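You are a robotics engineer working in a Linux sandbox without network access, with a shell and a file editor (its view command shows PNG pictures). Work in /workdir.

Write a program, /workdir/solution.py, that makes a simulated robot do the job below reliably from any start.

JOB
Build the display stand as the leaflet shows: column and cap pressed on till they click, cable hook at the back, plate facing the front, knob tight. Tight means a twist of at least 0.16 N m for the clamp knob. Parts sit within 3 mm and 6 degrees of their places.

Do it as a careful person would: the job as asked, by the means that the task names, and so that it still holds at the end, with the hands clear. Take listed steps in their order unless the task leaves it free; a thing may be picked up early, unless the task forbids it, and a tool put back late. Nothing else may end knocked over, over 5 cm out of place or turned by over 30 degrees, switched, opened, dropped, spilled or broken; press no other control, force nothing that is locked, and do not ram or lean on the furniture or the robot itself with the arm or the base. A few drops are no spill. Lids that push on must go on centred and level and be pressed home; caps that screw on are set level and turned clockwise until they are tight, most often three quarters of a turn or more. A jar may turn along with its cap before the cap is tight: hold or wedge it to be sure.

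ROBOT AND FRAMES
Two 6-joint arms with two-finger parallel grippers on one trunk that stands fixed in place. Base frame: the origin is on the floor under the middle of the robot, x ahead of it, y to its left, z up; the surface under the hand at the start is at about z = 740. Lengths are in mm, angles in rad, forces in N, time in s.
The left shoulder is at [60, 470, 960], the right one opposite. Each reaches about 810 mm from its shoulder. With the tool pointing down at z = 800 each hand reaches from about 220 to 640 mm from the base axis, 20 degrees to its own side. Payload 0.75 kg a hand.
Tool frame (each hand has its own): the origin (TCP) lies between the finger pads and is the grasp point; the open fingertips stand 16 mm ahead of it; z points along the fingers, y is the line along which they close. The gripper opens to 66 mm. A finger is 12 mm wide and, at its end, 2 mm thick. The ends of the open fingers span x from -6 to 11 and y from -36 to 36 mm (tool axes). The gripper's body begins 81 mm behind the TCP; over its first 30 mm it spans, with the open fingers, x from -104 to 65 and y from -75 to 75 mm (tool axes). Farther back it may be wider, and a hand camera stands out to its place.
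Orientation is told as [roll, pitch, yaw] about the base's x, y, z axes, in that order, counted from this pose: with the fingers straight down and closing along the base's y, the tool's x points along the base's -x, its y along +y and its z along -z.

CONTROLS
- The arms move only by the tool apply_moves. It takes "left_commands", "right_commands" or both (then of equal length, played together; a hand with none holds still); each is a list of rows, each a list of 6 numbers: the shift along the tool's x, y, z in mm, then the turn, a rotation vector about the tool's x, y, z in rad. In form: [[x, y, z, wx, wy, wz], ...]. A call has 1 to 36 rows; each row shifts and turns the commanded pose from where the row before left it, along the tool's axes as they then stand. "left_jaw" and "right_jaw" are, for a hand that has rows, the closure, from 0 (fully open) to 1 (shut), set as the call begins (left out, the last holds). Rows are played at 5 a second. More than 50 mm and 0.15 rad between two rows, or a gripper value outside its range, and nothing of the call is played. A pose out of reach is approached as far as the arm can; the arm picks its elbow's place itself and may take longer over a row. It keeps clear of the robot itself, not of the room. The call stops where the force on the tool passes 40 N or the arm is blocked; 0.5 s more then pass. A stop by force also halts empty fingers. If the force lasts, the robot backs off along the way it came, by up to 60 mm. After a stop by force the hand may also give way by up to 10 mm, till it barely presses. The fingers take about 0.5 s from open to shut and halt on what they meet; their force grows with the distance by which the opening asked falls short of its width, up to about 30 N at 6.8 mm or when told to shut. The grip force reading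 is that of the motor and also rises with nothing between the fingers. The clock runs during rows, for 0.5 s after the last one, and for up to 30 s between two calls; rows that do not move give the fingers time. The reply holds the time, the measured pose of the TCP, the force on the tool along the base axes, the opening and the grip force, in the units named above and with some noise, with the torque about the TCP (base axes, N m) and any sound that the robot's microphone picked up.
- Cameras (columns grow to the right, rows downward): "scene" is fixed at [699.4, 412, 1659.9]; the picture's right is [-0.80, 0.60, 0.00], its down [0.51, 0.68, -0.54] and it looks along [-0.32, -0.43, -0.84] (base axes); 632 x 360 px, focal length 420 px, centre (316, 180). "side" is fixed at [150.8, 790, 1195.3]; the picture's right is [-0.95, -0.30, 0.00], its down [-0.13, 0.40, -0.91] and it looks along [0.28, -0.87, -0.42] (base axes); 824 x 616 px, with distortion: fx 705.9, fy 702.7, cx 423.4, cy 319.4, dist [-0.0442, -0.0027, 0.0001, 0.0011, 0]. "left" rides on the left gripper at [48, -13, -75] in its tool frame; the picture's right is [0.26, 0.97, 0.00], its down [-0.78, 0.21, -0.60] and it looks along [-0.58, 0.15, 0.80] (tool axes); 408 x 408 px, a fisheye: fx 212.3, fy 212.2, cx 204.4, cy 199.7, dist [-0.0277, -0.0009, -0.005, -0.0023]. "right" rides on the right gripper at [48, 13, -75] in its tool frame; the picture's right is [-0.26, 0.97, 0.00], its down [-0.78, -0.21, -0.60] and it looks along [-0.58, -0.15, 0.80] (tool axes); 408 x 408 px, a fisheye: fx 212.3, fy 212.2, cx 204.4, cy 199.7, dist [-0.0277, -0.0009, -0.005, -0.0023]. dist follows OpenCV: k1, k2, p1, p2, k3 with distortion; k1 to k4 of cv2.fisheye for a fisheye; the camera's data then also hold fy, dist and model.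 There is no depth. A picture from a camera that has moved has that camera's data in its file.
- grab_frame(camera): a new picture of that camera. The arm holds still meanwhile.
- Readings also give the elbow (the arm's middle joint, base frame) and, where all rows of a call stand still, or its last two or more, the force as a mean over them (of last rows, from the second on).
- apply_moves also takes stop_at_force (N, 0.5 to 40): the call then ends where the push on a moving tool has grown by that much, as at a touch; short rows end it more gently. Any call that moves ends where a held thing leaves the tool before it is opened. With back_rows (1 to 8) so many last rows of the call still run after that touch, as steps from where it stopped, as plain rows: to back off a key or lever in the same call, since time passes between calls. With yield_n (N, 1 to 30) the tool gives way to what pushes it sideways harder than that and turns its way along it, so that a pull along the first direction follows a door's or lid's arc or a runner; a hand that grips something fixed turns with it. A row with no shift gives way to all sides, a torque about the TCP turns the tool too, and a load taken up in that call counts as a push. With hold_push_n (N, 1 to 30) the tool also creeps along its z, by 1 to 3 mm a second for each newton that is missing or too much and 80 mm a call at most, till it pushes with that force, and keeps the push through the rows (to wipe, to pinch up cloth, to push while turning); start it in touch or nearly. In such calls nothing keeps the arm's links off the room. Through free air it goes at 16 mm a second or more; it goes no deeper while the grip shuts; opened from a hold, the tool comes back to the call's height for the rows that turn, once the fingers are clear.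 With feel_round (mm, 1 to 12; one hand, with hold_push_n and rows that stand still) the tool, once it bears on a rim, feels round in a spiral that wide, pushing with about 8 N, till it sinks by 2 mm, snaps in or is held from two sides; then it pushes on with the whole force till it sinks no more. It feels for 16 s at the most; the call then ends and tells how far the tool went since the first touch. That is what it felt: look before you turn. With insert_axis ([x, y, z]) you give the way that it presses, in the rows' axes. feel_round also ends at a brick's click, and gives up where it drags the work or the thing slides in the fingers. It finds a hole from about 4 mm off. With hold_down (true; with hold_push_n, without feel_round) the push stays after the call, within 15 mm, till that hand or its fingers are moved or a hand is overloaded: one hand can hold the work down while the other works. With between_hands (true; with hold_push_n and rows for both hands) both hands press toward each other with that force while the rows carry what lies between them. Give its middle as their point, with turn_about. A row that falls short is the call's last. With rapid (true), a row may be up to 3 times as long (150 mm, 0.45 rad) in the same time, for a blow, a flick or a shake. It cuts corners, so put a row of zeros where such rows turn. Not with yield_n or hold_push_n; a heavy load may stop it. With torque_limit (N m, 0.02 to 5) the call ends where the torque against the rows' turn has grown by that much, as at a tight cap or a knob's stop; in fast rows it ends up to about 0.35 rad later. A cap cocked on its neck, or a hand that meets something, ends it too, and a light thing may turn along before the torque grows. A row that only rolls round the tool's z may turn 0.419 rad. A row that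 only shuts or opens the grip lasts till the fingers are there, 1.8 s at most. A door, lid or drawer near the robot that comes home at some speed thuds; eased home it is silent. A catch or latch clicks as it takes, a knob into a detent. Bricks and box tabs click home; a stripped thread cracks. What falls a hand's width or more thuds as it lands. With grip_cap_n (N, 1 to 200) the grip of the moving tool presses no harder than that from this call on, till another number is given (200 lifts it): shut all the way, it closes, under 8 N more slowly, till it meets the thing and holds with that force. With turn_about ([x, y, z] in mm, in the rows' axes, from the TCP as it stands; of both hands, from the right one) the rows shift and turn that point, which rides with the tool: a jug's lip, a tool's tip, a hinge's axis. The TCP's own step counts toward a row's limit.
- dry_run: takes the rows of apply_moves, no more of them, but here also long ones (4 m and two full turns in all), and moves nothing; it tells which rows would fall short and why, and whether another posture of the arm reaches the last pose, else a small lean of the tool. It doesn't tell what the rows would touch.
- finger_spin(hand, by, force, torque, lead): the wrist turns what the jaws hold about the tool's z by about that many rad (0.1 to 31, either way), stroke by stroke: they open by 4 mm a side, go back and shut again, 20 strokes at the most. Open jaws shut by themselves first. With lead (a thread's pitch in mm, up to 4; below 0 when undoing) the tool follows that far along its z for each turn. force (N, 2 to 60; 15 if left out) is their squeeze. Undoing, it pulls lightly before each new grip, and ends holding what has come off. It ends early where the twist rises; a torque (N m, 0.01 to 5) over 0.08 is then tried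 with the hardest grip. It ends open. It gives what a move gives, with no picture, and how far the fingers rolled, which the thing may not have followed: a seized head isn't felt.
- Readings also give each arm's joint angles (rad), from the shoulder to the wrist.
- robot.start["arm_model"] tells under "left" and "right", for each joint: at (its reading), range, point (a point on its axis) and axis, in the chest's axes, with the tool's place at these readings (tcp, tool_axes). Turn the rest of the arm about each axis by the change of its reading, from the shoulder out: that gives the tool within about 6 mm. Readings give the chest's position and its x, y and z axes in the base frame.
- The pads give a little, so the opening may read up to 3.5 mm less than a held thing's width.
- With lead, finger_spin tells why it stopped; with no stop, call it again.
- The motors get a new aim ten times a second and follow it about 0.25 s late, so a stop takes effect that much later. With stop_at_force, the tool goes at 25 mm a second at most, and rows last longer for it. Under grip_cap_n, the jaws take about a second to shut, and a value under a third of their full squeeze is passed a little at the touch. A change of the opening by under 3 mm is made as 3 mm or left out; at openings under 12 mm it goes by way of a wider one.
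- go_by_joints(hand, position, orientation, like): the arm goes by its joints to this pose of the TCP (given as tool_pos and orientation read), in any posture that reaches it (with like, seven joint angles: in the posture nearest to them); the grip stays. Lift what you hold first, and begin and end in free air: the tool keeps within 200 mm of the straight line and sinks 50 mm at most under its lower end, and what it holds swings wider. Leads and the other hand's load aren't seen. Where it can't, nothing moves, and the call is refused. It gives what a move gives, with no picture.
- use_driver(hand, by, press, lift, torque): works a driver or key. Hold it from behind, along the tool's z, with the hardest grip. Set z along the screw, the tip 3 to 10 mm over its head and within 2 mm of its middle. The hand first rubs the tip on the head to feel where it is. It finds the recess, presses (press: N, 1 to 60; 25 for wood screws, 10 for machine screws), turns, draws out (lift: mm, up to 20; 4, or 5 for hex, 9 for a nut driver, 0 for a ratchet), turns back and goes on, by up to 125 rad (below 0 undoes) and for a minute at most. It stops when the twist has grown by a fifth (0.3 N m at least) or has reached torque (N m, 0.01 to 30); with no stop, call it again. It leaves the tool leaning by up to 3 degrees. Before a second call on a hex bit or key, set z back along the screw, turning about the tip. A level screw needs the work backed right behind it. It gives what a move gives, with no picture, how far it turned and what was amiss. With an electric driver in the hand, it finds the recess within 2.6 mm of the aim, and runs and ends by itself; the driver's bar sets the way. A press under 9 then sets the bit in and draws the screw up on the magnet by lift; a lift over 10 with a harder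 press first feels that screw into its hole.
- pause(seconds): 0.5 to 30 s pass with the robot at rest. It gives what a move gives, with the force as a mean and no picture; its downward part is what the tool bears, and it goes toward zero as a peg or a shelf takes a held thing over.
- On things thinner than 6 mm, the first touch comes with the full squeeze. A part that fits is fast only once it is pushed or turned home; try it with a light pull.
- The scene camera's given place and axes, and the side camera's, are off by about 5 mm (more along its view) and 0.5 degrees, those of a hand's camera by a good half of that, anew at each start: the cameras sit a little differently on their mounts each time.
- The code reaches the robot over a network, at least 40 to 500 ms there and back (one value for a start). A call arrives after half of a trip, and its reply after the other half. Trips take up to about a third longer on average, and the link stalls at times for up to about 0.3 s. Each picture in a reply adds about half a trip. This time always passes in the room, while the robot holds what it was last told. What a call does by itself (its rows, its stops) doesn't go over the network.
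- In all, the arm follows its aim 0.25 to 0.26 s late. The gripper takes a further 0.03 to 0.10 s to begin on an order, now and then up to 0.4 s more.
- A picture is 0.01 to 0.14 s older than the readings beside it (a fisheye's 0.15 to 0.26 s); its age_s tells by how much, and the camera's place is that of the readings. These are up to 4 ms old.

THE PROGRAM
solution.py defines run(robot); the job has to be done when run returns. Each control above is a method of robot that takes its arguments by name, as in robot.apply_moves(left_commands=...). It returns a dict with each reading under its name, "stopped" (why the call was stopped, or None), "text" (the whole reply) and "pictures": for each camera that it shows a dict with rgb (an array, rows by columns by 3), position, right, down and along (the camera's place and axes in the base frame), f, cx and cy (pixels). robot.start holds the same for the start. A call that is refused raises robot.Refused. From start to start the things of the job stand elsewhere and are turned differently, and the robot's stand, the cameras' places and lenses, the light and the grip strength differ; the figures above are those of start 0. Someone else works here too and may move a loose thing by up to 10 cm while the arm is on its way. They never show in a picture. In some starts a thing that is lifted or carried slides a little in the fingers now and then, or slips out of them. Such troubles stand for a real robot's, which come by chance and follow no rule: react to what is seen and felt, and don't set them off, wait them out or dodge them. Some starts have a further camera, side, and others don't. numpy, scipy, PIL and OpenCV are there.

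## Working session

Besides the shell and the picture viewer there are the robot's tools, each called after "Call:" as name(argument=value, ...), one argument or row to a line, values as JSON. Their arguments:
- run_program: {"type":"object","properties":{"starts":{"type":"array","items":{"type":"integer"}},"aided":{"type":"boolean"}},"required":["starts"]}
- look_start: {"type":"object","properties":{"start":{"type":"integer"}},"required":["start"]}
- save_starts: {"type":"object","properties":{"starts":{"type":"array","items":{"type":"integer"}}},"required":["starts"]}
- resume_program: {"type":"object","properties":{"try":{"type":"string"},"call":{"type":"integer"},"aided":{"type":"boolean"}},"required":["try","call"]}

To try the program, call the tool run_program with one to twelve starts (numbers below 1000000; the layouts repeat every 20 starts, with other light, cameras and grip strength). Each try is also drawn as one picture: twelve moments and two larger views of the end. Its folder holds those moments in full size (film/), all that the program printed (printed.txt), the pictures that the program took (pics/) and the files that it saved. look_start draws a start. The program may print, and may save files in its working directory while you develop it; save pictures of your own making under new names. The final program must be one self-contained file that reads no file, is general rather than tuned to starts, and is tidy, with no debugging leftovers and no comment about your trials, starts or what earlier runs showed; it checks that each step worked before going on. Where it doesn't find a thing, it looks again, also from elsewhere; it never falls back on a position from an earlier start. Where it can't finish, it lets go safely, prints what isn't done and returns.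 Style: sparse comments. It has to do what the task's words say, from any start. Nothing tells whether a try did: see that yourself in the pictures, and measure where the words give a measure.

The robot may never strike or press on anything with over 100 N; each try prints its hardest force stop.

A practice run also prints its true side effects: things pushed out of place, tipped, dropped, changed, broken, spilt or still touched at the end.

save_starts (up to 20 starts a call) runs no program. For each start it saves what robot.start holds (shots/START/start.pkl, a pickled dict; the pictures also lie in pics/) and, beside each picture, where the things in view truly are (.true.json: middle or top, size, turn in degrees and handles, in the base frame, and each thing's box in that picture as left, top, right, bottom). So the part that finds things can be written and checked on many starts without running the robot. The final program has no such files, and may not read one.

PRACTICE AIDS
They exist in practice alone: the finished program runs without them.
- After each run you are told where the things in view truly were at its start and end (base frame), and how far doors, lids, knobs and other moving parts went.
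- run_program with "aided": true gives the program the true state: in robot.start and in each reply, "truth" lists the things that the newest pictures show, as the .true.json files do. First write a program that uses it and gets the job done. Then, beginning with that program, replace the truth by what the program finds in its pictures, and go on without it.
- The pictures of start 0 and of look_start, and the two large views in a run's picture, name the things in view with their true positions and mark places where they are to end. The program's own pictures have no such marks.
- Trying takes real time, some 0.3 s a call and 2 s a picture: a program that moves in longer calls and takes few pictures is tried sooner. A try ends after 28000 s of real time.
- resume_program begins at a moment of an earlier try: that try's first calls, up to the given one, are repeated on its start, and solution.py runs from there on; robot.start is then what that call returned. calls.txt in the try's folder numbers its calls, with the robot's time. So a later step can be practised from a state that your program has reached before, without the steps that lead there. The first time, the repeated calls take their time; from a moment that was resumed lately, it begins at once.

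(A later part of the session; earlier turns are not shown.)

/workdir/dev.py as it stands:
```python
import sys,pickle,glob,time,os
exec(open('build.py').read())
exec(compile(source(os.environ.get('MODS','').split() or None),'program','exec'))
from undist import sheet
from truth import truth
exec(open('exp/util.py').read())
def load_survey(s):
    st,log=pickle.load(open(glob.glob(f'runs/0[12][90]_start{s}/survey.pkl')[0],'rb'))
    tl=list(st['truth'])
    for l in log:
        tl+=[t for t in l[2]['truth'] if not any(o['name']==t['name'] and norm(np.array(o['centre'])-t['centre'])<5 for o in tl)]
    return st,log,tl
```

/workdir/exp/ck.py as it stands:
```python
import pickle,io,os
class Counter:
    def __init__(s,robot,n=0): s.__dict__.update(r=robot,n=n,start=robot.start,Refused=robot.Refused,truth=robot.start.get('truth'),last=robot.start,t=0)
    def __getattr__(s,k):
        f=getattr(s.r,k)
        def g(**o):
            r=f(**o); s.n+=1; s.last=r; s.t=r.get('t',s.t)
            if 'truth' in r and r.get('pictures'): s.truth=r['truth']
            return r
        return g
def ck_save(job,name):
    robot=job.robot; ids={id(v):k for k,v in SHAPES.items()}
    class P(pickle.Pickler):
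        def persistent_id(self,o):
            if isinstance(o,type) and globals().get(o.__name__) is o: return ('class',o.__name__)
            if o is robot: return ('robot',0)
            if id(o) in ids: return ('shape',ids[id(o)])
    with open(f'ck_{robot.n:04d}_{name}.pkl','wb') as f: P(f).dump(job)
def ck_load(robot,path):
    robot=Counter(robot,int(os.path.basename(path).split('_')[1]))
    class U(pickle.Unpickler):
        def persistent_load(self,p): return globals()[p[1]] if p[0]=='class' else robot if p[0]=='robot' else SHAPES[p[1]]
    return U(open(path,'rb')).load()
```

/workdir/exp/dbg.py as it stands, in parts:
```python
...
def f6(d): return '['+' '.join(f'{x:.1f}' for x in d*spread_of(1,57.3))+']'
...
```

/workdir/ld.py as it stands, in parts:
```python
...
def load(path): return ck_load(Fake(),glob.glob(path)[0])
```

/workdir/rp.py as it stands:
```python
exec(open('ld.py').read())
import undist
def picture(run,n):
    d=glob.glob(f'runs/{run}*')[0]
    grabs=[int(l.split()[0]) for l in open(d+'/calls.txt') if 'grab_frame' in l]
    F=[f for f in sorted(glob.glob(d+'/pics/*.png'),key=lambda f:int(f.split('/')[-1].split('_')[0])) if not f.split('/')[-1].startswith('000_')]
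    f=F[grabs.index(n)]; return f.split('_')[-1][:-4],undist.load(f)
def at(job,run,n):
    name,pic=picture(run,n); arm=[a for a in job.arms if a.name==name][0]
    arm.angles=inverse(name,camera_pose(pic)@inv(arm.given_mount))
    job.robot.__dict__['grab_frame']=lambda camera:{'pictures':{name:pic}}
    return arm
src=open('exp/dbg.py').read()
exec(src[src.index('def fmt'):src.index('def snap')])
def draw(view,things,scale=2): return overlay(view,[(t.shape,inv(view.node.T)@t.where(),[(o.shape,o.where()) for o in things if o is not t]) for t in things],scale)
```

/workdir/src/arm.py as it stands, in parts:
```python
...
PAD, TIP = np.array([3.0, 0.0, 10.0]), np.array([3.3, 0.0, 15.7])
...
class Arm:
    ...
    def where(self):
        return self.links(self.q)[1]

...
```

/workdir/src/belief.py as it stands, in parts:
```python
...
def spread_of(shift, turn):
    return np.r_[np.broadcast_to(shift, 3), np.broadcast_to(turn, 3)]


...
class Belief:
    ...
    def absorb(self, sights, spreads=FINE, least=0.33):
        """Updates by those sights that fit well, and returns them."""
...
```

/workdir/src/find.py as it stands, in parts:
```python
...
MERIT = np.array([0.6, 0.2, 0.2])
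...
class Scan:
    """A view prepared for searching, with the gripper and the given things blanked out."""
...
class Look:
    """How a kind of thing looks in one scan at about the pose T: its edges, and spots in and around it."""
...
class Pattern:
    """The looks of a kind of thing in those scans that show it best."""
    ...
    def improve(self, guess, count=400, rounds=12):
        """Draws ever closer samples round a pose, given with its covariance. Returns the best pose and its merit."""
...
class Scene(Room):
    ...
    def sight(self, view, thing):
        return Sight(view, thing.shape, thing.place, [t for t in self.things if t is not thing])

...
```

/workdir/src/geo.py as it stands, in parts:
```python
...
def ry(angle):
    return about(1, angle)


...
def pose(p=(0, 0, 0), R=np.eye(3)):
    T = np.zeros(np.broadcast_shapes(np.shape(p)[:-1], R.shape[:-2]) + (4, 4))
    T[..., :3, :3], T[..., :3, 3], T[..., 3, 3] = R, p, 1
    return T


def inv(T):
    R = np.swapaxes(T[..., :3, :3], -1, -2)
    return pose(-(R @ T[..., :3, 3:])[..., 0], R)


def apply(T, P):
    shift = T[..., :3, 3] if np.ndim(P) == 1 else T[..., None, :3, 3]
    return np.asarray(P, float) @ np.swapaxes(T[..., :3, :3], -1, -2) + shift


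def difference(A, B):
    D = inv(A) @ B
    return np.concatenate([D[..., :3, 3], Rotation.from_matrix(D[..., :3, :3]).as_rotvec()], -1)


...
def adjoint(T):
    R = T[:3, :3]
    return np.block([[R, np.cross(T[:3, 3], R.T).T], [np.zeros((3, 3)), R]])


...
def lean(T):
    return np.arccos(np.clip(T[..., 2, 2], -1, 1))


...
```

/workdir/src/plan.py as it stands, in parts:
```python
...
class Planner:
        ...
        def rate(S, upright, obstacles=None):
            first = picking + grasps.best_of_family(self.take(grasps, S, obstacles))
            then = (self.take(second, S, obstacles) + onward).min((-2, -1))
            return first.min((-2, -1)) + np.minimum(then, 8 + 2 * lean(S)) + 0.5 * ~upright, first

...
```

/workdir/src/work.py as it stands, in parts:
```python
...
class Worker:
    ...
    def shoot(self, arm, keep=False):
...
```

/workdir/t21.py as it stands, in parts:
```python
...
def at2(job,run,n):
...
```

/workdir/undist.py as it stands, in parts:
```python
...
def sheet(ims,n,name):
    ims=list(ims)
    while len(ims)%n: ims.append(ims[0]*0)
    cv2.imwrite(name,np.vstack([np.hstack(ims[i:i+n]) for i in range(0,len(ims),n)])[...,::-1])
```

```bash
cd /workdir; cat show.py; sed -n '/^\[60\]/,/^\[75\]/p' runs/028_start38/printed.txt | cut -c1-200; sed -n 58,72p runs/028_start38/calls.txt; python3 show.py 028_start38 60 63 75 77; ls runs/028_start38/film
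```

```text
import sys,glob,cv2,numpy as np
from undist import sheet
d=sorted(glob.glob(f'runs/{sys.argv[1]}*'))[0]; F=sorted(glob.glob(d+'/v*.jpg'))
if len(sys.argv)==2: print(' '.join(f.split('/')[-1][1:-4] for f in F)); sys.exit()
ims=[]
for a in sys.argv[2:]:
    f=[x for x in F if x.split('/')[-1].startswith('v%04d'%int(a))][0]; im=cv2.imread(f)[...,::-1].copy()
    cv2.putText(im,f.split('/')[-1][1:-4],(5,20),0,0.6,(255,255,0),2); ims.append(im)
n=1 if len(ims)==1 else 2 if len(ims)<=4 else 3
if len(ims)>2: ims=[cv2.resize(i,None,fx=.8 if n==2 else .6,fy=.8 if n==2 else .6,interpolation=cv2.INTER_AREA) for i in ims]
sheet(ims,n,'pics/a.png')
[60]     refit column 0.66 moved [-0.8 -0.0 0.3 -0.0 0.4 -0.1]
[60]   picked width 35.4 off [0.8 0.0 2.3 0.1 -0.2 0.0]
[60] == column real 1036 sim 153
[60]   put (324.8,-19.2,762.0 y45.0 t0.0)
[62]         learn l short [  3.  17.  -8.  17.   2. -11.] side [ 1.  1.  1.  1. -1. -1.] bias [ -1. -11.   3.  -1.  -5.  -2.] lag [ 5. 13.  7.  3.  2.  3.]
[63]     refit column 0.44 moved [34.0 -1.0 2.4 -1.1 -16.6 0.2]
[67]     settle 26.4 in 3 calls [-25.0 -1.2 26.1 2.7 -2.1 2.1]
[70]    >> heard: thud, thud
[70]     grip 50 -> 49.6
[70]     withdraw left
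[71] == column real 1197 sim 198
[71]   reach right column at (307.9,-42.3,796.1 y42.6 t3.9) tilt 20 q [ 1.15  0.32  1.46 -0.28  1.07  0.46] true[341.0, -3.0, 864.0] y-45 t8 mine[308. -36. 896.]
[73]         learn l short [ 3.  6. -8.  3.  3. -3.] side [-1. -1.  1. -1. -1.  1.] bias [ 2. -5. -4.  1. -2. -4.] lag [ 5. 13.  7.  3.  2.  3.]
[74]         learn r short [-10.  -4.  -7.  11.   2. -14.] side [ 1.  1. -1. -1. -1. -1.] bias [ -2.   2. -14.  -4.   4.   1.] lag [ 3. 11.  8.  3.  2.  3.]
[75]     refit column 0.00 moved [0.0 0.0 0.0 0.0 0.0 0.0]
58 149.7 s apply_moves
59 152.7 s apply_moves
60 153.6 s grab_frame
61 165.4 s apply_moves
62 171.0 s apply_moves
63 171.9 s grab_frame
64 176.5 s apply_moves
65 178.5 s apply_moves
66 180.6 s apply_moves
67 182.6 s apply_moves
68 188.9 s apply_moves
69 191.3 s apply_moves
70 193.7 s apply_moves
71 197.5 s apply_moves
72 199.7 s go_by_joints
00_0s.png
01_43s.png
02_71s.png
03_128s.png
04_200s.png
05_258s.png
06_379s.png
07_501s.png
08_732s.png
09_1013s.png
10_1129s.png
11_1301s.png
```

View /workdir/pics/a.png

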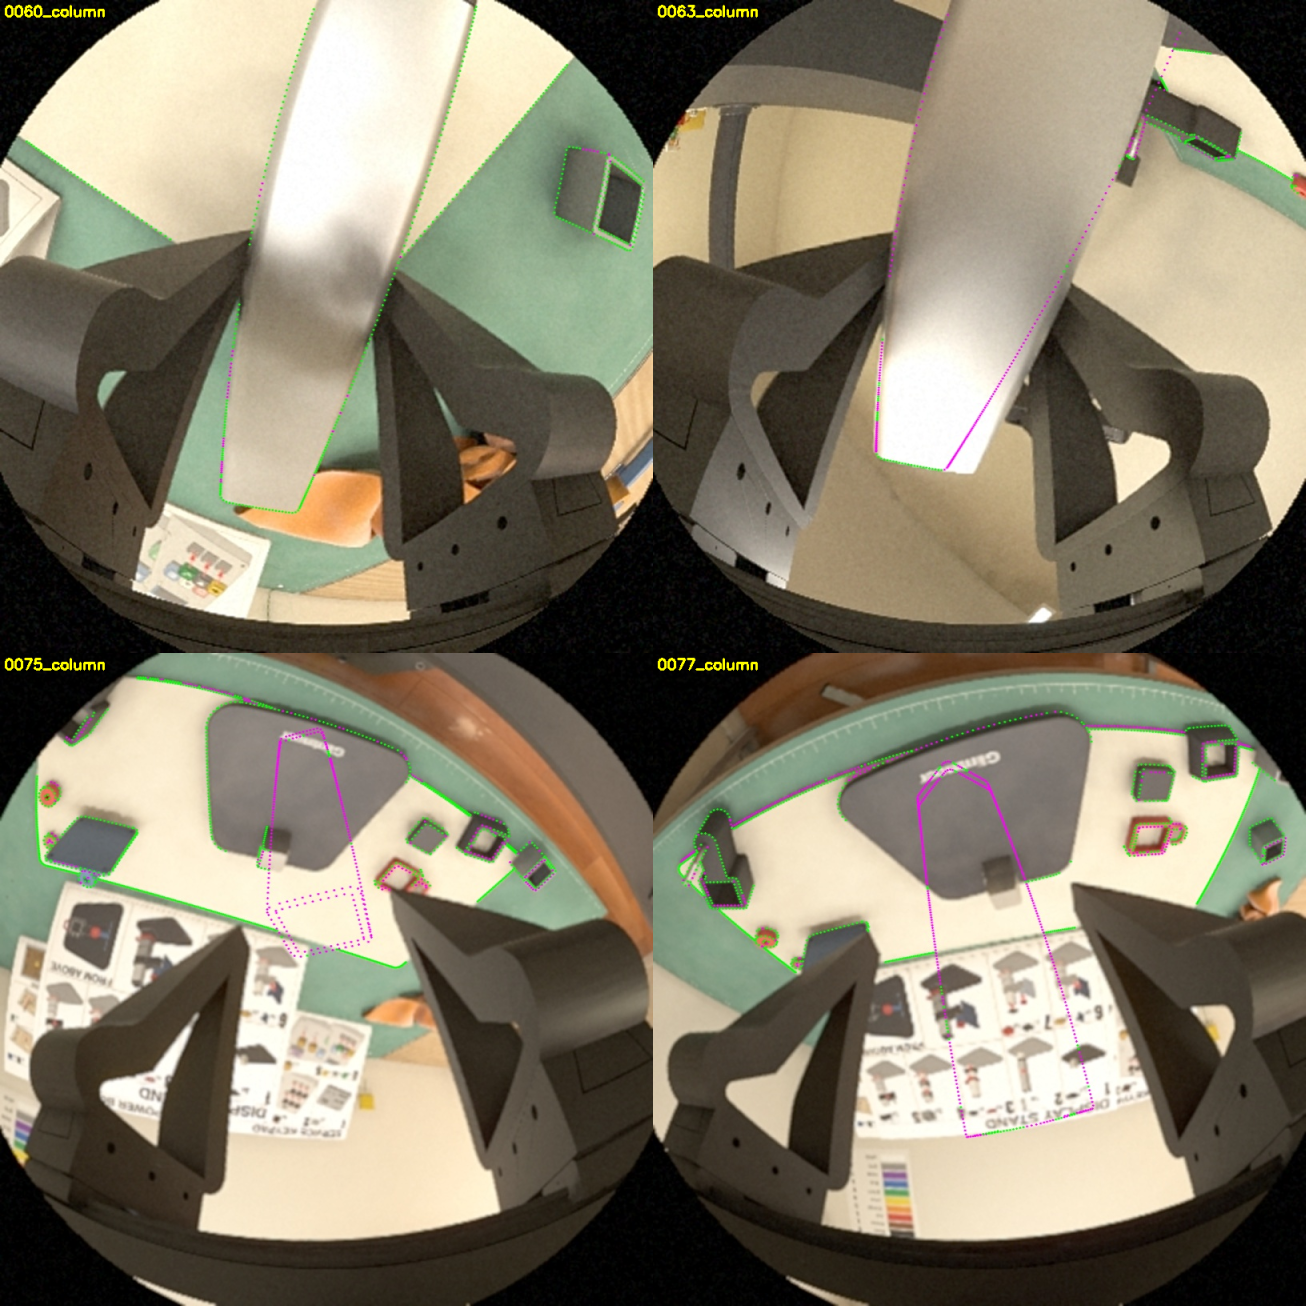

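```bash
cd /workdir; ls runs/028_start38/pics | head -50 | tr '\n' ' '; cat src/find.py
```

```text
000_left.json 000_left.png 000_right.json 000_right.png 000_scene.json 000_scene.png 000_side.json 000_side.png 006_left.json 006_left.png 008_left.json 008_left.png 011_left.json 011_left.png 013_left.json 013_left.png 016_left.json 016_left.png 018_left.json 018_left.png 021_right.json 021_right.png 023_right.json 023_right.png 026_right.json 026_right.png 028_right.json 028_right.png 031_right.json 031_right.png 033_right.json 033_right.png 036_right.json 036_right.png 038_right.json 038_right.png 064_right.json 064_right.png 068_left.json 068_left.png 071_left.json 071_left.png 078_left.json 078_left.png 082_left.json 082_left.png 098_right.json 098_right.png 100_right.json 100_right.png # Finding things by their colours and outlines

TINT = {"board": "light", "foot": "dark", "boot": "dark", "cap": "dark", "arm": "dark", "spacer": "grey",
        "column": "pale", "clip": "red", "knob": "red", "plate": "blue", "washer": "gold"}
BAND = 12.0
ON_PEG = {"plate": pose([0, 0, 38.7], ry(0.055)), "washer": pose(8 * UP)}
LYING_LOOSE = spread_of([5, 5, 4], [0.1, 0.1, 0.08])
# How far a part may shift unnoticed
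ON_GROUND, IN_HAND = spread_of([3, 3, 2], [0.02, 0.02, 0.06]), spread_of([2.5, 0.3, 2.5], [0.015, 0.06, 0.015])
PEGS = {"plate": block(-5, 5, -5, 5, 0, 60), "washer": block(-5, 5, -5, 5, 0, 8)}
WALL = block(-700, 700, 570, 700, -10, 700)
CELL = 3.0
MERIT = np.array([0.6, 0.2, 0.2])
RANDOM = np.random.default_rng(0)


def soft(x):
    return 0.5 + 0.5 * np.tanh(x / 2)


def tint_maps(image):
    """How far each pixel has each tint, judged against the green mat."""
    r, g, b = np.moveaxis(cv2.GaussianBlur(image, (0, 0), 0.8) + 4, -1, 0)
    ratios = np.log(np.stack([r / g, b / g, (r + g + b) / 3], -1))
    mat = ratios[(ratios[..., 0] < -0.16) & (ratios[..., 1] < -0.08) & (ratios[..., 2] > 4)]
    warm, cold, bright = np.moveaxis(ratios - (np.median(mat, 0) if len(mat) > 1500 else [-0.28, -0.22, 4.75]), -1, 0)
    maps = {"green": soft((0.17 - warm) / 0.04) * soft((0.15 - cold) / 0.04),
            "red": soft((warm - 0.68) / 0.06) * soft((cold + 0.35) / 0.06),
            "blue": soft((cold - 0.2) / 0.03) * soft((cold - warm + 0.1) / 0.04),
            "gold": soft((-0.16 - cold) / 0.04) * soft((warm - 0.18) / 0.03) * soft((0.75 - warm) / 0.06)}
    plain = np.clip(1 - sum(maps.values()), 0, 1)
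    for name, share in (("dark", -bright), ("grey", 0.3 - bright), ("pale", bright + 0.3), ("light", bright - 0.1)):
        maps[name] = plain * soft(share / 0.09)
    maps["grey"] += maps["green"] * soft((-0.25 - bright) / 0.07)
    return maps


def edge_field(image):
    """The strength of the edges from 0 to 1, as a vector at twice the angle of their normals."""
    smooth = cv2.GaussianBlur(image, (0, 0), 0.7)
    gy, gx = np.gradient(smooth, axis=(0, 1))
    field = cv2.GaussianBlur(np.stack([(gx * gx - gy * gy).mean(-1), 2 * (gx * gy).mean(-1)], -1), (0, 0), 0.7)
    return field / (norm(field) + (2.5 + 0.06 * smooth.mean(-1)) ** 2)[..., None]


class Scan:
    """A view prepared for searching, with the gripper and the given things blanked out."""

    def __init__(self, view, known=()):
        self.view = view
        height, width = view.rgb.shape[:2]
        uv = np.stack(np.meshgrid(np.arange(1.5, width, 4), np.arange(1.5, height, 4)), -1)
        hidden = view.hidden(900 * view.rays(uv.reshape(-1, 2)), [(t.shape, t.where()) for t in known])
        hidden = cv2.resize(hidden.reshape(uv.shape[:2]).astype(np.float32), (width, height))
        self.clear = (hidden < 0.15).astype(np.float32)
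        self.tints, self.field = tint_maps(view.image), edge_field(view.image) * self.clear[..., None]
        self.ready = {}

    def maps(self, kind):
        if kind not in self.ready:
            own = self.tints[TINT[kind]]
            other = {"board": self.tints["green"], "column": self.tints["dark"], "spacer": 1 - self.tints["dark"]}.get(kind, 1 - own)
            colours = [np.where(self.clear, own, 0.5), np.where(self.clear, other, 0.6)]
            self.ready[kind] = np.dstack([self.field, *colours]).astype(np.float32)
        return self.ready[kind]

    def at(self, points, image):
        """The image's values at points of the room, and how well these are seen."""
        P = apply(inv(self.view.node.T), points)
        uv = self.view.project(P)
        weight = self.view.sample(uv, self.clear) * self.view.inside(uv) * np.minimum(350 / norm(P), 1.2) ** 2
        return self.view.sample(uv, image), weight

    def sees(self, kind, T):
        weight = self.at(apply(T, SPOTS[kind]), self.clear)[1]
        return weight.mean() * np.mean(weight > 0)


class Look:
    """How a kind of thing looks in one scan at about the pose T: its edges, and spots in and around it."""

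    def __init__(self, scan, kind, T):
        self.view, self.maps = scan.view, scan.maps(kind)
        X = inv(self.view.node.T) @ T
        shape, eye = SHAPES[kind], inv(X)[:3, 3]
        p, t, m, weight, contour = shape.outline(eye, max(1, len(shape.axis) // 220))
        n = self.view.linearise(X, p, t, m)[1]
        self.normals = np.c_[n[:, 0] ** 2 - n[:, 1] ** 2, 2 * n[:, 0] * n[:, 1]] * (weight / weight.sum())[:, None]
        inside = SPOTS[kind][~shape.blocked(SPOTS[kind] + 1.5 * unit(eye - SPOTS[kind]), eye)]
        around = (p + 3 * norm(eye - p)[:, None] / self.view.f[0] * m)[contour]
        around = around[~shape.blocked(around + 700 * unit(around - eye), eye)]
        if kind == "column":
            inside, around = inside[inside[:, 2] > BAND + 2], inside[inside[:, 2] < BAND - 1]
        if kind == "board":
            out, depth = unit(m * [1, 1, 0]), np.resize([4, 8, 14, 22], (len(p), 1))
            inside, around = p - depth * out, p + 0.8 * depth * out
        self.points = np.c_[np.r_[p, inside, around], np.ones(len(p) + len(inside) + len(around))].T.astype(np.float32)
        self.ends = len(p), len(p) + len(inside)

    def rate(self, T):
        """For each of the poses T, how well the edges, the colours inside and those around agree, from 0 to 1."""
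        P = (inv(self.view.node.T) @ T)[:, :3].astype(np.float32) @ self.points
        edges, inside, around = np.split(self.view.sample(self.view.project(P.swapaxes(1, 2)), self.maps), self.ends, 1)
        colours = [part.sum(1) / max(part.shape[1], 1) for part in (inside[..., 2], around[..., 3])]
        along = edges[..., 0] * self.normals[:, 0] + edges[..., 1] * self.normals[:, 1]
        return np.stack([along.clip(0, None).sum(1), *colours], -1)


class Pattern:
    """The looks of a kind of thing in those scans that show it best."""

    def __init__(self, scans, kind, T, most=4):
        weights = np.array([scan.sees(kind, T) + 1e-6 for scan in scans])
        chosen = np.argsort(-weights)[:most]
        self.looks, self.weights = [Look(scans[i], kind, T) for i in chosen], weights[chosen]

    def rate(self, T):
        return np.average([look.rate(T) for look in self.looks], 0, self.weights)

    def improve(self, guess, count=400, rounds=12):
        """Draws ever closer samples round a pose, given with its covariance. Returns the best pose and its merit."""
        T, spread = guess
        mean, stiffness = np.zeros(6), np.linalg.inv(spread)
        for _ in range(rounds):
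            d = mean + RANDOM.normal(size=(count, 6)) @ np.linalg.cholesky(spread).T
            merit = self.rate(moved(T, d)) @ MERIT - 0.002 * dot(d @ stiffness, d)
            order = np.argsort(-merit)[:count // 14]
            mean, spread = d[order].mean(0), 0.75 * np.cov(d[order].T) + 0.25 * spread
        return moved(T, d[order[0]]), merit[order[0]]


def surface_spots(kind):
    points = SHAPES[kind].skin(4 if kind != "board" else 100)
    points = RANDOM.permutation(points[np.abs(SHAPES[kind].distance(points)) < 0.3])
    return np.r_[points[:110], points[points[:, 2] < BAND][:40 * (kind == "column")]]


SPOTS = {kind: surface_spots(kind) for kind in SHAPES}


def scout(sight, kind, scan, tries=1):
    """Gives a sight the pose that a wide search finds as its hint."""
    guess, camera = sight.guess(), sight.view.node
    covariance = 2 * camera.belief.covariance(guess) + np.diag(spread_of(0.3, 0.003) ** 2)
    pattern = Pattern([scan], kind, camera.T @ guess.T)
    found = [pattern.improve((camera.T @ guess.T, covariance)) for _ in range(tries)]
    sight.hint = inv(camera.T) @ max(found, key=lambda f: f[1])[0]


def swung(scan, part):
    """The likeliest pose in the hand of a part that may have swung round between the pads."""
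    hand, found = part.parent.where(), []
    A = adjoint(inv(part.T) @ pose(PAD))
    covariance = A @ np.diag(spread_of([4, 0.3, 4], [0.02, 0.08, 0.02]) ** 2) @ A.T
    for T in hand @ pose(PAD, ry(np.arange(-1.2, 1.21, 0.2))) @ pose(-PAD) @ part.T:
        found.append(Pattern([scan], part.kind, T).improve((T, covariance), 100, 4))
    return inv(hand) @ max(found, key=lambda f: f[1])[0]


def loose(T, point, sigma):
    """The pose T, with the covariance of shifts along the room's axes and turns about a point of the thing."""
    A = adjoint(inv(T) @ pose(apply(T, point)))
    return T, A @ np.diag(np.square(sigma)) @ A.T


class Border(Sight):
    """A sight of the board that, while it seeks far and wide, heeds only steps from cream to green."""

    def __init__(self, scan, board, others):
        super().__init__(scan.view, board.shape, board.place, others)
        self.contrast = (scan.tints["green"] - scan.tints["light"]).astype(np.float32)

    def search(self, uv, n, spread):
        if spread < 3:
            return super().search(uv, n, spread)
        s = np.arange(-2.5 * spread - 2, 2.5 * spread + 2.1)
        side = self.view.sample(uv[:, None] + s[:, None] * n[:, None], self.contrast)
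        step, s = ((side[:, 4:] - side[:, :-4]).clip(0, 2) / 2) ** 2, s[2:-2]
        k = (step * np.exp(-0.5 * (s / (1.5 * spread)) ** 2)).argmax(1)
        return s[k], step[np.arange(len(k)), k]


def mean_at(image, points, R):
    """For each cell of a plan view, the mean of its values at the points, turned by R round that cell."""
    cells = np.round((points @ R.T)[:, :2] / CELL).astype(int)
    half = np.abs(cells).max()
    kernel = np.zeros((2 * half + 1,) * 2, np.float32)
    np.add.at(kernel, tuple((cells + half).T), 1 / len(cells))
    return cv2.filter2D(image.astype(np.float32), -1, kernel)


def wedge(x, half_width):
    s = Shape()
    s.solid([[x - back, y, z] for y in (-half_width, half_width) for back, z in ((0, -8), (175, 262), (330, 262), (330, -8))])
    return s.done()


def usual_rests(kind):
    return [ON_PEG[kind]] if kind in ON_PEG else RESTS[kind][:1 + (kind == "column")]


def all_rests(kind):
    return usual_rests(kind)[:kind in ON_PEG] + RESTS[kind]


class Scene(Room):
    """What is known of the things on the table."""

    def __init__(self, belief):
        super().__init__()
        self.belief = belief
        self.board = Thing(belief, "board", pose([470, -60, BOARD_TOP], rz(np.pi)), spread_of([70, 70, 0.3], [0.001, 0.001, 0.06]))
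        self.things.append(self.board)

    def furnish(self):
        """Marks the leaflets behind the board and the wall beside it as things to keep clear of."""
        self.fixtures += [(shape, self.board.T) for shape in (wedge(-168, 285), wedge(-330, 700), WALL)]

    def parts(self, kind):
        return [t for t in self.things if t.kind == kind]

    def sight(self, view, thing):
        return Sight(view, thing.shape, thing.place, [t for t in self.things if t is not thing])

    def lose(self, thing):
        self.things.remove(thing)
        thing.forget()

    def ground(self, p):
        height = np.full(p.shape[:-1], TABLE)
        for thing, top in [(self.board, BOARD_TOP)] + [(foot, BOARD_TOP + FOOT_TOP) for foot in self.parts("foot")]:
            height[thing.shape.distance(apply(inv(thing.T), lift(p[..., :2], top - 4))) < 0] = top
        return height

    def level(self, thing):
        """Where a part seems to lie flat on level ground, takes that for certain."""
        points = apply(thing.T, SKINS[thing.kind])
        under = np.full(1, BOARD_TOP) if thing.kind == "foot" else self.ground(points)
        for rest in RESTS[thing.kind]:
            turn = Rotation.align_vectors([UP], [thing.T[:3, :3] @ rest[2, :3]])[0]
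            middle = apply(thing.T, MIDDLES[thing.kind])
            flat = pose(lift(middle[:2], under[0] + apply(rest, MIDDLES[thing.kind])[2]), turn.as_matrix()) @ pose(-middle) @ thing.T
            if np.ptp(under) == 0 and turn.magnitude() < 0.07 and norm(flat[:3, 3] - thing.T[:3, 3]) < 4:
                upright = pose(MIDDLES[thing.kind], rest[:3, :3].T)
                sigma = spread_of([99, 99, 0.3], [0.003, 0.003, 9])
                self.belief.update([Tie(lambda: thing.guess() @ upright, flat @ upright, sigma)], (1, 1))
                return

    def on_table(self, p):
        x, y, _ = np.moveaxis(apply(inv(self.board.T), p), -1, 0)
        return (-290 < x) & (x < 190) & (abs(y) < 560) & ((x > -160) | (abs(y) > 230))

    def anchor(self, view):
        """Ties a view to the board, however far off its camera is read."""
        scan = Scan(view)
        sight = Border(scan, self.board, self.things[1:])
        spreads = (20, 18, 16, 12, 10, 8, 6, 4, 3, 2, 1.5, 1, 1)
        if self.belief.sigma(sight.guess())[:3].max() > 25:
            scout(sight, "board", scan, 3)
            spreads = (0, 0) + spreads
        return bool(self.belief.absorb([sight], spreads, 0.6))

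    def refit(self, view, thing):
        """Fits a thing that may have shifted, with all that is on it. Returns the share of its edges that are seen."""
        before, scan, own = self.belief.save(), Scan(view), self.sight(view, thing)
        own.measure(own.guess().T, 1, True)
        best, expected = (0.0, 0.0, before), own.count
        for scale in (0.25, 1, 3):
            self.belief.restore(before)
            if thing.parent and scale > 1:
                thing.T, scale = swung(scan, thing), 1
            sigma, pivot = (IN_HAND, PAD) if thing.parent else (ON_GROUND, apply(thing.T, MIDDLES[thing.kind]))
            thing.loosen(scale * sigma * spread_of(1, min(1, 100 / thing.shape.reach)), inv(thing.T) @ pose(pivot))
            own = self.sight(view, thing)
            sights = [own] + [self.sight(view, t) for t in self.things if t is not thing and t.root() is thing]
            if scale >= 1:
                scout(own, thing.kind, scan)
            good = self.belief.absorb(sights, HINTED if scale >= 1 else FINE)
            own.score *= min(1, own.count / (0.6 * expected + 1))
            merit = sum(s.support - 0.2 * s.count for s in good)
            if merit > 1.1 * best[0]:
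                best = merit, max(s.score for s in good), self.belief.save()
            if scale >= 1 and best[1] > 0.55:
                break
        self.belief.restore(best[2])
        if best[1] and not thing.parent:
            self.level(thing)
        return best[1]

    def choose_fit(self, view, thing, poses):
        """Rests a thing at that one of the poses which the view bears out best. Returns whether it is seen at all."""
        sight, before, first, merits = self.sight(view, thing), self.belief.save(), thing.rest, []
        for thing.T in poses:
            sight.measure(sight.guess().T, 1.5, True)
            merits.append(sight.support - 0.3 * sight.count)
        thing.rest_at(poses[np.argmax(merits)])
        if self.belief.absorb([sight], least=0.36):
            colour = Look(Scan(view), thing.kind, thing.where()).rate(thing.where()[None])[0, 1]
            if sight.score + colour > 0.95 + 0.2 * (thing.T[2, 3] > poses[0][2, 3] + 20):
                thing.rest = thing.T
                return True
        self.belief.restore(before)
        thing.rest = first
        return False

    def plan_view(self, scans, tint, height):
        """A grid this high over the ground, and the edges and the tint that the scans agree on there."""
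        grid = np.stack(np.meshgrid(np.arange(-310, 211, CELL), np.arange(-580, 581, CELL), indexing="ij"), -1)
        points = apply(self.board.T, lift(grid, 0))
        points[..., 2] = ndimage.gaussian_filter(self.ground(points), 15 / CELL) + height
        seen = [scan.at(points, np.dstack([norm(scan.field), scan.tints[tint]])) for scan in scans]
        total = sum(weight for _, weight in seen)[..., None] + 0.5
        edges, own = np.moveaxis(sum(value * weight[..., None] for value, weight in seen) / total, -1, 0)
        return points, edges - ndimage.gaussian_filter(edges, 7 / CELL), own

    def guesses(self, scans, kind, rest, count):
        """Rough poses in which a kind of part may be lying in a given way."""
        shape, eye = SHAPES[kind], apply(inv(rest), 3000 * UP)
        p, _, m, _, contour = shape.outline(eye)
        rim, around = apply(rest, p), apply(rest, (p + 7 * m)[contour])
        hull = planes_of(apply(rest, shape.points)[:, :2])
        around = around[(around[:, :2] @ hull[:, :2].T + hull[:, 2]).max(1) > 0]
        top = apply(rest, SKINS[kind][~shape.blocked(SKINS[kind] + unit(eye), eye)])
        height = np.percentile(rim[:, 2], 70)
        rim = rim[np.abs(rim[:, 2] - height) < 12]
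        across = (rim - rim.mean(0))[:, :2] @ np.linalg.eigh(np.cov(rim[:, :2].T))[1][:, 0]
        tint, weight = TINT[kind], 0.2 if kind == "column" else 0.4
        if kind == "column" and height > 100:
            tint, top = "dark", 0.6 * top
        points, edges, own = self.plan_view(scans, tint, height)
        period = 2 * np.pi / (TURNS[kind] if abs(rest[2, 2]) > 0.99 else 1)
        turns = rz(np.linspace(0, period, int(period * norm(rim[:, :2]).max() / 6) + 1, endpoint=False))
        merit = np.array([np.minimum(mean_at(edges, rim[across > 0], R), mean_at(edges, rim[across <= 0], R))
                          + weight * (mean_at(own, top, R) - (1 + (tint == "gold")) * mean_at(own, around, R))
                          for R in turns]) * self.on_table(points)
        window = 1 + int(len(turns) / period / 2), 9, 9
        peaks = np.argwhere((merit > 0.04) & (merit == ndimage.maximum_filter(merit, window, mode="wrap")))
        return [pose(points[i, j] - height * UP, self.board.T[:3, :3] @ turns[k]) @ rest
                for k, i, j in peaks[np.argsort(-merit[tuple(peaks.T)])][:count]]

    def polish(self, scans, kind, T, share, rounds):
        sigma = share * LYING_LOOSE * spread_of(1, min(1, 60 / SHAPES[kind].reach))
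        return Pattern(scans, kind, T).improve(loose(T, MIDDLES[kind], sigma), 140, rounds)

    def add(self, kind, T, views):
        """Adds a part near the pose T and fits it to the views. Returns it, and the share of its edges that they show."""
        thing = Thing(self.belief, kind, pose(apply(T, MIDDLES[kind])), spread_of(3, 0.08))
        thing.become(thing.guess() @ (inv(thing.T) @ T), np.zeros(6))
        sights = [self.sight(view, thing) for view in views]
        self.belief.update(sights)
        self.things.append(thing)
        return thing, sum(s.support for s in sights) / (sum(s.count for s in sights) + 15)

    def overlaps(self, kind, T):
        return any((t.shape.distance(apply(inv(t.where()) @ T, SPOTS[kind])) < -1).mean() > 0.04
                   or norm(apply(T, MIDDLES[kind]) - apply(t.where(), MIDDLES[t.kind])) < 20 for t in self.things[1:])

    def find(self, kinds, views, rests, on_foot=False):
        """Adds one part of each of the listed kinds that the views show. Returns the kinds still missing."""
        scans = [Scan(view, [t for t in self.things[1:] if not (on_foot and t.kind == "foot")]) for view in views]
        candidates = []
        for kind in dict.fromkeys(kinds):
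            count = kinds.count(kind)
            rough = [self.polish(scans, kind, T, 0.6, 1) for rest in rests(kind) for T in self.guesses(scans, kind, rest, 5 + count)]
            for T, _ in sorted(rough, key=lambda r: -r[1])[:1 + count]:
                candidates.append((kind, *self.polish(scans, kind, self.polish(scans, kind, T, 1, 4)[0], 0.4, 4)))
        missing = list(kinds)
        for kind, T, merit in sorted(candidates, key=lambda c: -c[2]):
            if kind in missing and merit > 0.47 and not self.overlaps(kind, T):
                saved = self.belief.save()
                thing, share = self.add(kind, T, views)
                if merit + share > 1.0:
                    missing.remove(kind)
                    self.level(thing)
                    if kind in PEGS and abs(thing.T[2, 3] - BOARD_TOP - ON_PEG[kind][2, 3]) < 5:
                        self.fixtures.append((PEGS[kind], pose(lift(thing.T[:2, 3], BOARD_TOP))))
                else:
                    self.lose(thing)
                    self.belief.restore(saved)
        return missing
```

```bash
cd /workdir; cat ld.py; cat > t41.py <<'E'
exec(open('t21.py').read().split("if __name__")[0])
import time
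job=load('runs/028_start38/ck_0060_column.pkl')
for a in job.arms: a.adrift=False
arm=at2(job,'028_start38',63)
job.robot.__dict__['grab_frame']=(lambda f:lambda camera:dict(f(camera),text=''))(job.robot.grab_frame)
part=arm.held
view=job.shoot(arm)
job.belief.absorb([job.scene.sight(view,t) for t in job.scene.things if t is not part])
print(part.where(), apply(part.where(),[0,0,100]))
print('in hand',part.T)
scan=Scan(view)
res=[]
T0=part.T
for dx in range(-70,71,10):
  for dz in range(-30,16,5):
    for a in np.arange(-0.4,0.41,0.1):
        T=pose(PAD+[dx,0,dz],ry(a))@pose(-PAD)@T0
        W=arm.where()@T
        r=Look(scan,'column',W).rate(W[None])[0]
        res.append((r@MERIT,dx,dz,a,r))
res.sort(key=lambda r:-r[0])
ims=[]
for r in res[:8]:
    T=pose(PAD+[r[1],0,r[2]],ry(r[3]))@pose(-PAD)@T0
    A=adjoint(inv(T)@pose(PAD)); cov=A@np.diag(spread_of([6,0.3,4],[0.02,0.06,0.02])**2)@A.T
    W=arm.where()@T
    W,m=Pattern([scan],'column',W).improve((W,cov),200,8)
    print(r,'->',round(m,2),f6(difference(pose(PAD),inv(arm.where())@W@inv(T0)@pose(PAD))),apply(W,[0,0,100]).round(),np.degrees(lean(W)).round(1))
    if len(ims)<2:
        part.T=inv(arm.where())@W; ims.append(draw(view,job.scene.things))
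from undist import sheet
sheet(ims,2,'pics/a.png')
E
python3 t41.py
```

```text
import os; os.environ['OPENBLAS_NUM_THREADS']='1'
exec(open('dev.py').read()); exec(open('exp/ck.py').read())
class Fake:
    start={}; Refused=KeyError
def load(path): return ck_load(Fake(),glob.glob(path)[0])
[[  0.71  -0.71  -0.01 327.62]
 [  0.71   0.71  -0.02 -14.99]
 [  0.02   0.     1.   809.07]
 [  0.     0.     0.     1.  ]] [326.57 -16.59 909.05]
in hand [[ 0.13  0.   -0.99 97.91]
 [ 0.   -1.   -0.    0.06]
 [-0.99 -0.   -0.13 25.  ]
 [ 0.    0.    0.    1.  ]]
(np.float64(0.37830850954342576), -10, -15, np.float64(0.09999999999999987), array([0.2, 0.7, 0.6])) -> 0.42 [-9.1 -0.1 -13.2 -0.2 7.7 -0.1] [334.  -9. 920.] 8.8
(np.float64(0.37372107455381004), 0, -15, np.float64(0.09999999999999987), array([0.21, 0.65, 0.6 ])) -> 0.41 [9.2 -0.1 -13.4 -0.3 8.1 -0.1] [336.  -7. 902.] 9.1
(np.float64(0.3721419278242837), 10, -15, np.float64(0.09999999999999987), array([0.2 , 0.67, 0.6 ])) -> 0.42 [15.1 -0.2 -13.3 -0.4 8.4 -0.1] [337.  -6. 896.] 9.4
(np.float64(0.3694470129968484), 0, -5, np.float64(0.2999999999999998), array([0.19, 0.69, 0.6 ])) -> 0.4 [-5.9 -0.3 -4.0 -0.7 17.1 0.1] [328. -15. 915.] 18.2
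(np.float64(0.36635351323534177), 30, -15, np.float64(0.09999999999999987), array([0.17, 0.72, 0.6 ])) -> 0.44 [39.8 -0.2 -13.2 -0.3 8.5 -0.2] [339.  -3. 871.] 9.6
(np.float64(0.36609011387619345), 10, -15, np.float64(0.19999999999999984), array([0.16, 0.74, 0.6 ])) -> 0.42 [14.9 -0.2 -13.2 -0.3 8.4 -0.1] [337.  -6. 896.] 9.4
(np.float64(0.36494904577474163), 40, 0, np.float64(-1.1102230246251565e-16), array([0.16, 0.75, 0.6 ])) -> 0.43 [45.5 -0.0 -13.3 -0.3 7.2 -0.1] [340.  -3. 866.] 8.2
(np.float64(0.36425623095163967), 40, -10, np.float64(0.09999999999999987), array([0.16, 0.74, 0.6 ])) -> 0.45 [45.1 -0.2 -13.3 -0.3 7.4 -0.1] [340.  -2. 866.] 8.5
```

View /workdir/pics/a.png

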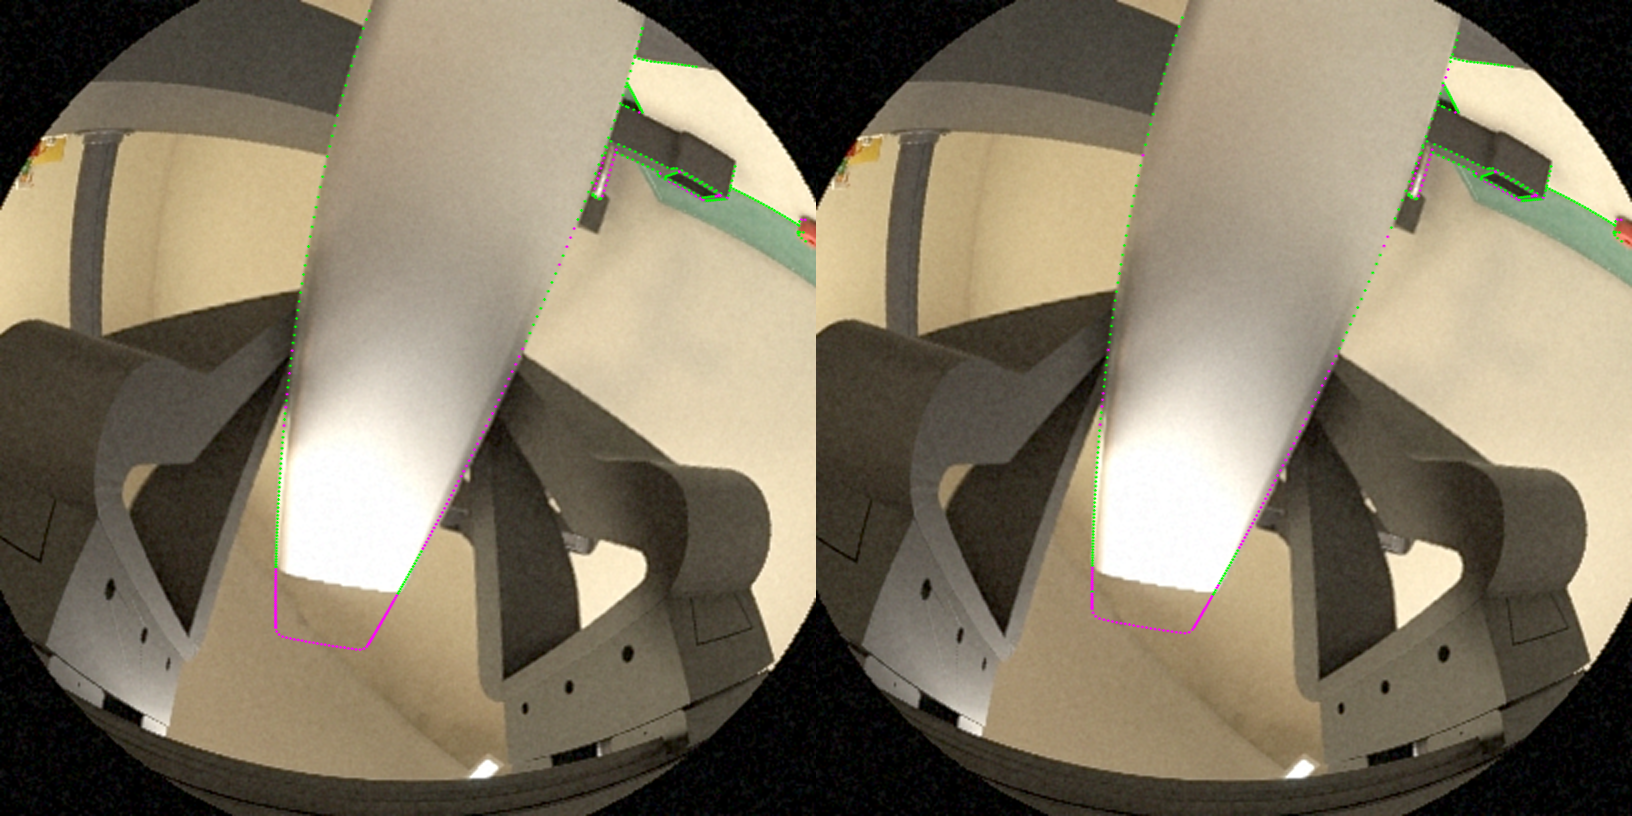

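```bash
cd /workdir; for s in 39 34 22 30 37 28 35 21; do echo "=== $s"; grep -E "Trouble|thud|pop|feel|push_home|press_with|find_again|seek|swivel|rake|  put|drag |met something|force" runs/028_start$s/printed.txt | cut -c1-150; awk '/refit/{ if ($4<0.5) print }' runs/028_start$s/printed.txt | cut -c1-120; done
```

```text
=== 39
[26]   drag (589.5,-99.7,747.8 y-178.1 t0.1) (510.7,-56.3,747.8 y-152.7 t0.0)
[73]   rake [-55.43  22.96   0.  ]
[86]   raked (582.6,89.6,748.0 y-170.2 t0.1) true[580.0, 93.0, 758.0] y-260 t0 mine[583.  90. 758.]
[111]   rake [-24.75  24.75   0.  ]
[122]   raked (493.5,62.6,747.9 y-27.3 t0.0) true[479.0, 71.0, 755.0] y-27 t0 mine[481.  69. 755.]
[134]   put (436.4,-106.3,762.0 y-45.0 t0.0)
[191]     feel
[240]     feel
[262]     feel
[297]     feel
[323]     feel
[351]     feel
[136]     refit clip 0.46 moved [-0.1 0.0 0.2 -0.2 -0.1 -0.0]
[218]     refit spacer 0.48 moved [-0.1 -0.0 0.1 0.1 0.1 -0.1]
=== 34
[36]   put (485.3,-297.6,748.0 y90.0 t0.0)
[44]   drag (599.9,-39.3,747.8 y-179.8 t0.2) (585.3,-2.1,747.8 y-163.1 t0.0)
[69]   put (536.8,-239.7,748.0 y180.0 t0.0)
[76]   drag (574.6,2.4,747.9 y-169.8 t0.1) (553.7,-85.2,747.9 y152.1 t0.0)
[98]   drag (554.6,-89.6,748.0 y152.4 t0.0) (477.7,-181.7,748.0 y102.9 t0.0)
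[135]   put (444.5,-80.3,762.0 y135.0 t0.0)
Trouble: the boot slipped out of the fingers.
[184]   seek boot
[217]   put (504.0,59.8,748.0 y-135.0 t0.0)
[277]   put (443.9,59.8,748.0 y-135.0 t0.0)
[315]   put (463.9,39.9,748.0 y-135.0 t0.0)
[405]     feel
[424]   put (443.9,80.0,748.0 y-135.0 t0.0)
[448]     feel
[455]     feel
=== 22
[26]   drag (495.3,-143.3,748.0 y179.7 t0.0) (487.2,-94.0,748.0 y-158.7 t0.0)
[134]     feel
[209]     feel
[241]     feel
Trouble: the washer has swung round in the fingers.
[252]     feel
[276]     feel
[298]     feel
[323]     feel
[28]     refit foot 0.48 moved [-0.4 -0.0 -0.0 0.0 0.0 -0.1]
[211]     refit arm 0.49 moved [-0.2 0.1 0.5 -0.0 0.5 -0.1]
=== 30
[26]   drag (551.4,-90.6,748.0 y180.0 t0.1) (484.5,-46.7,748.0 y-156.7 t0.0)
[102]   put (395.1,-48.9,762.0 y135.0 t0.0)
Trouble: the spacer is not where it was.
[137]   find_again spacer
[179]     feel
[206]     feel
Trouble: the spacer has swung round in the fingers.
[215]     feel
[240]     feel
[265]     feel
[289]     feel
[313]     feel
[347]     feel
[80]     refit boot 0.49 moved [-0.0 0.0 -0.2 -0.0 0.4 0.0]
[137]     refit spacer 0.00 moved [0.0 0.0 0.0 0.0 0.0 0.0]
[139]     refit spacer 0.00 moved [0.0 0.0 0.0 0.0 0.0 0.0]
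=== 37
[26]   drag (496.1,-61.1,748.0 y-94.8 t0.1) (408.9,-83.1,748.0 y-56.5 t0.0)
[114]    >> heard: thud
[152]     feel
[201]     feel
[223]     feel
[259]     feel
[291]     feel
=== 28
[26]   drag (502.1,-40.3,748.1 y180.0 t0.0) (422.5,-48.6,748.1 y175.2 t0.0)
Trouble: the spacer slipped out of the fingers.
[155]   seek spacer
[223]     feel
[248]     feel
[272]     feel
[292]     feel
[318]     feel
=== 35
[26]   drag (502.9,-37.3,748.0 y-179.6 t0.0) (430.0,-4.2,748.0 y-161.1 t0.0)
Trouble: the boot is not where it was.
[82]   find_again boot
[151]   put (507.1,104.8,748.0 y67.5 t0.0)
[306]     feel
[332]     feel
[435]   swivel -3.2
[82]     refit boot 0.00 moved [0.0 0.0 0.0 0.0 0.0 0.0]
[84]     refit boot 0.00 moved [0.0 0.0 0.0 0.0 0.0 0.0]
=== 21
[26]   drag (378.6,-87.6,748.1 y69.1 t0.1) (352.8,-102.8,748.1 y61.5 t0.0)
[215]     feel
[242]     feel
[266]     feel
[295]     feel
[371]   swivel 11.0
[419]   swivel 7.9
```

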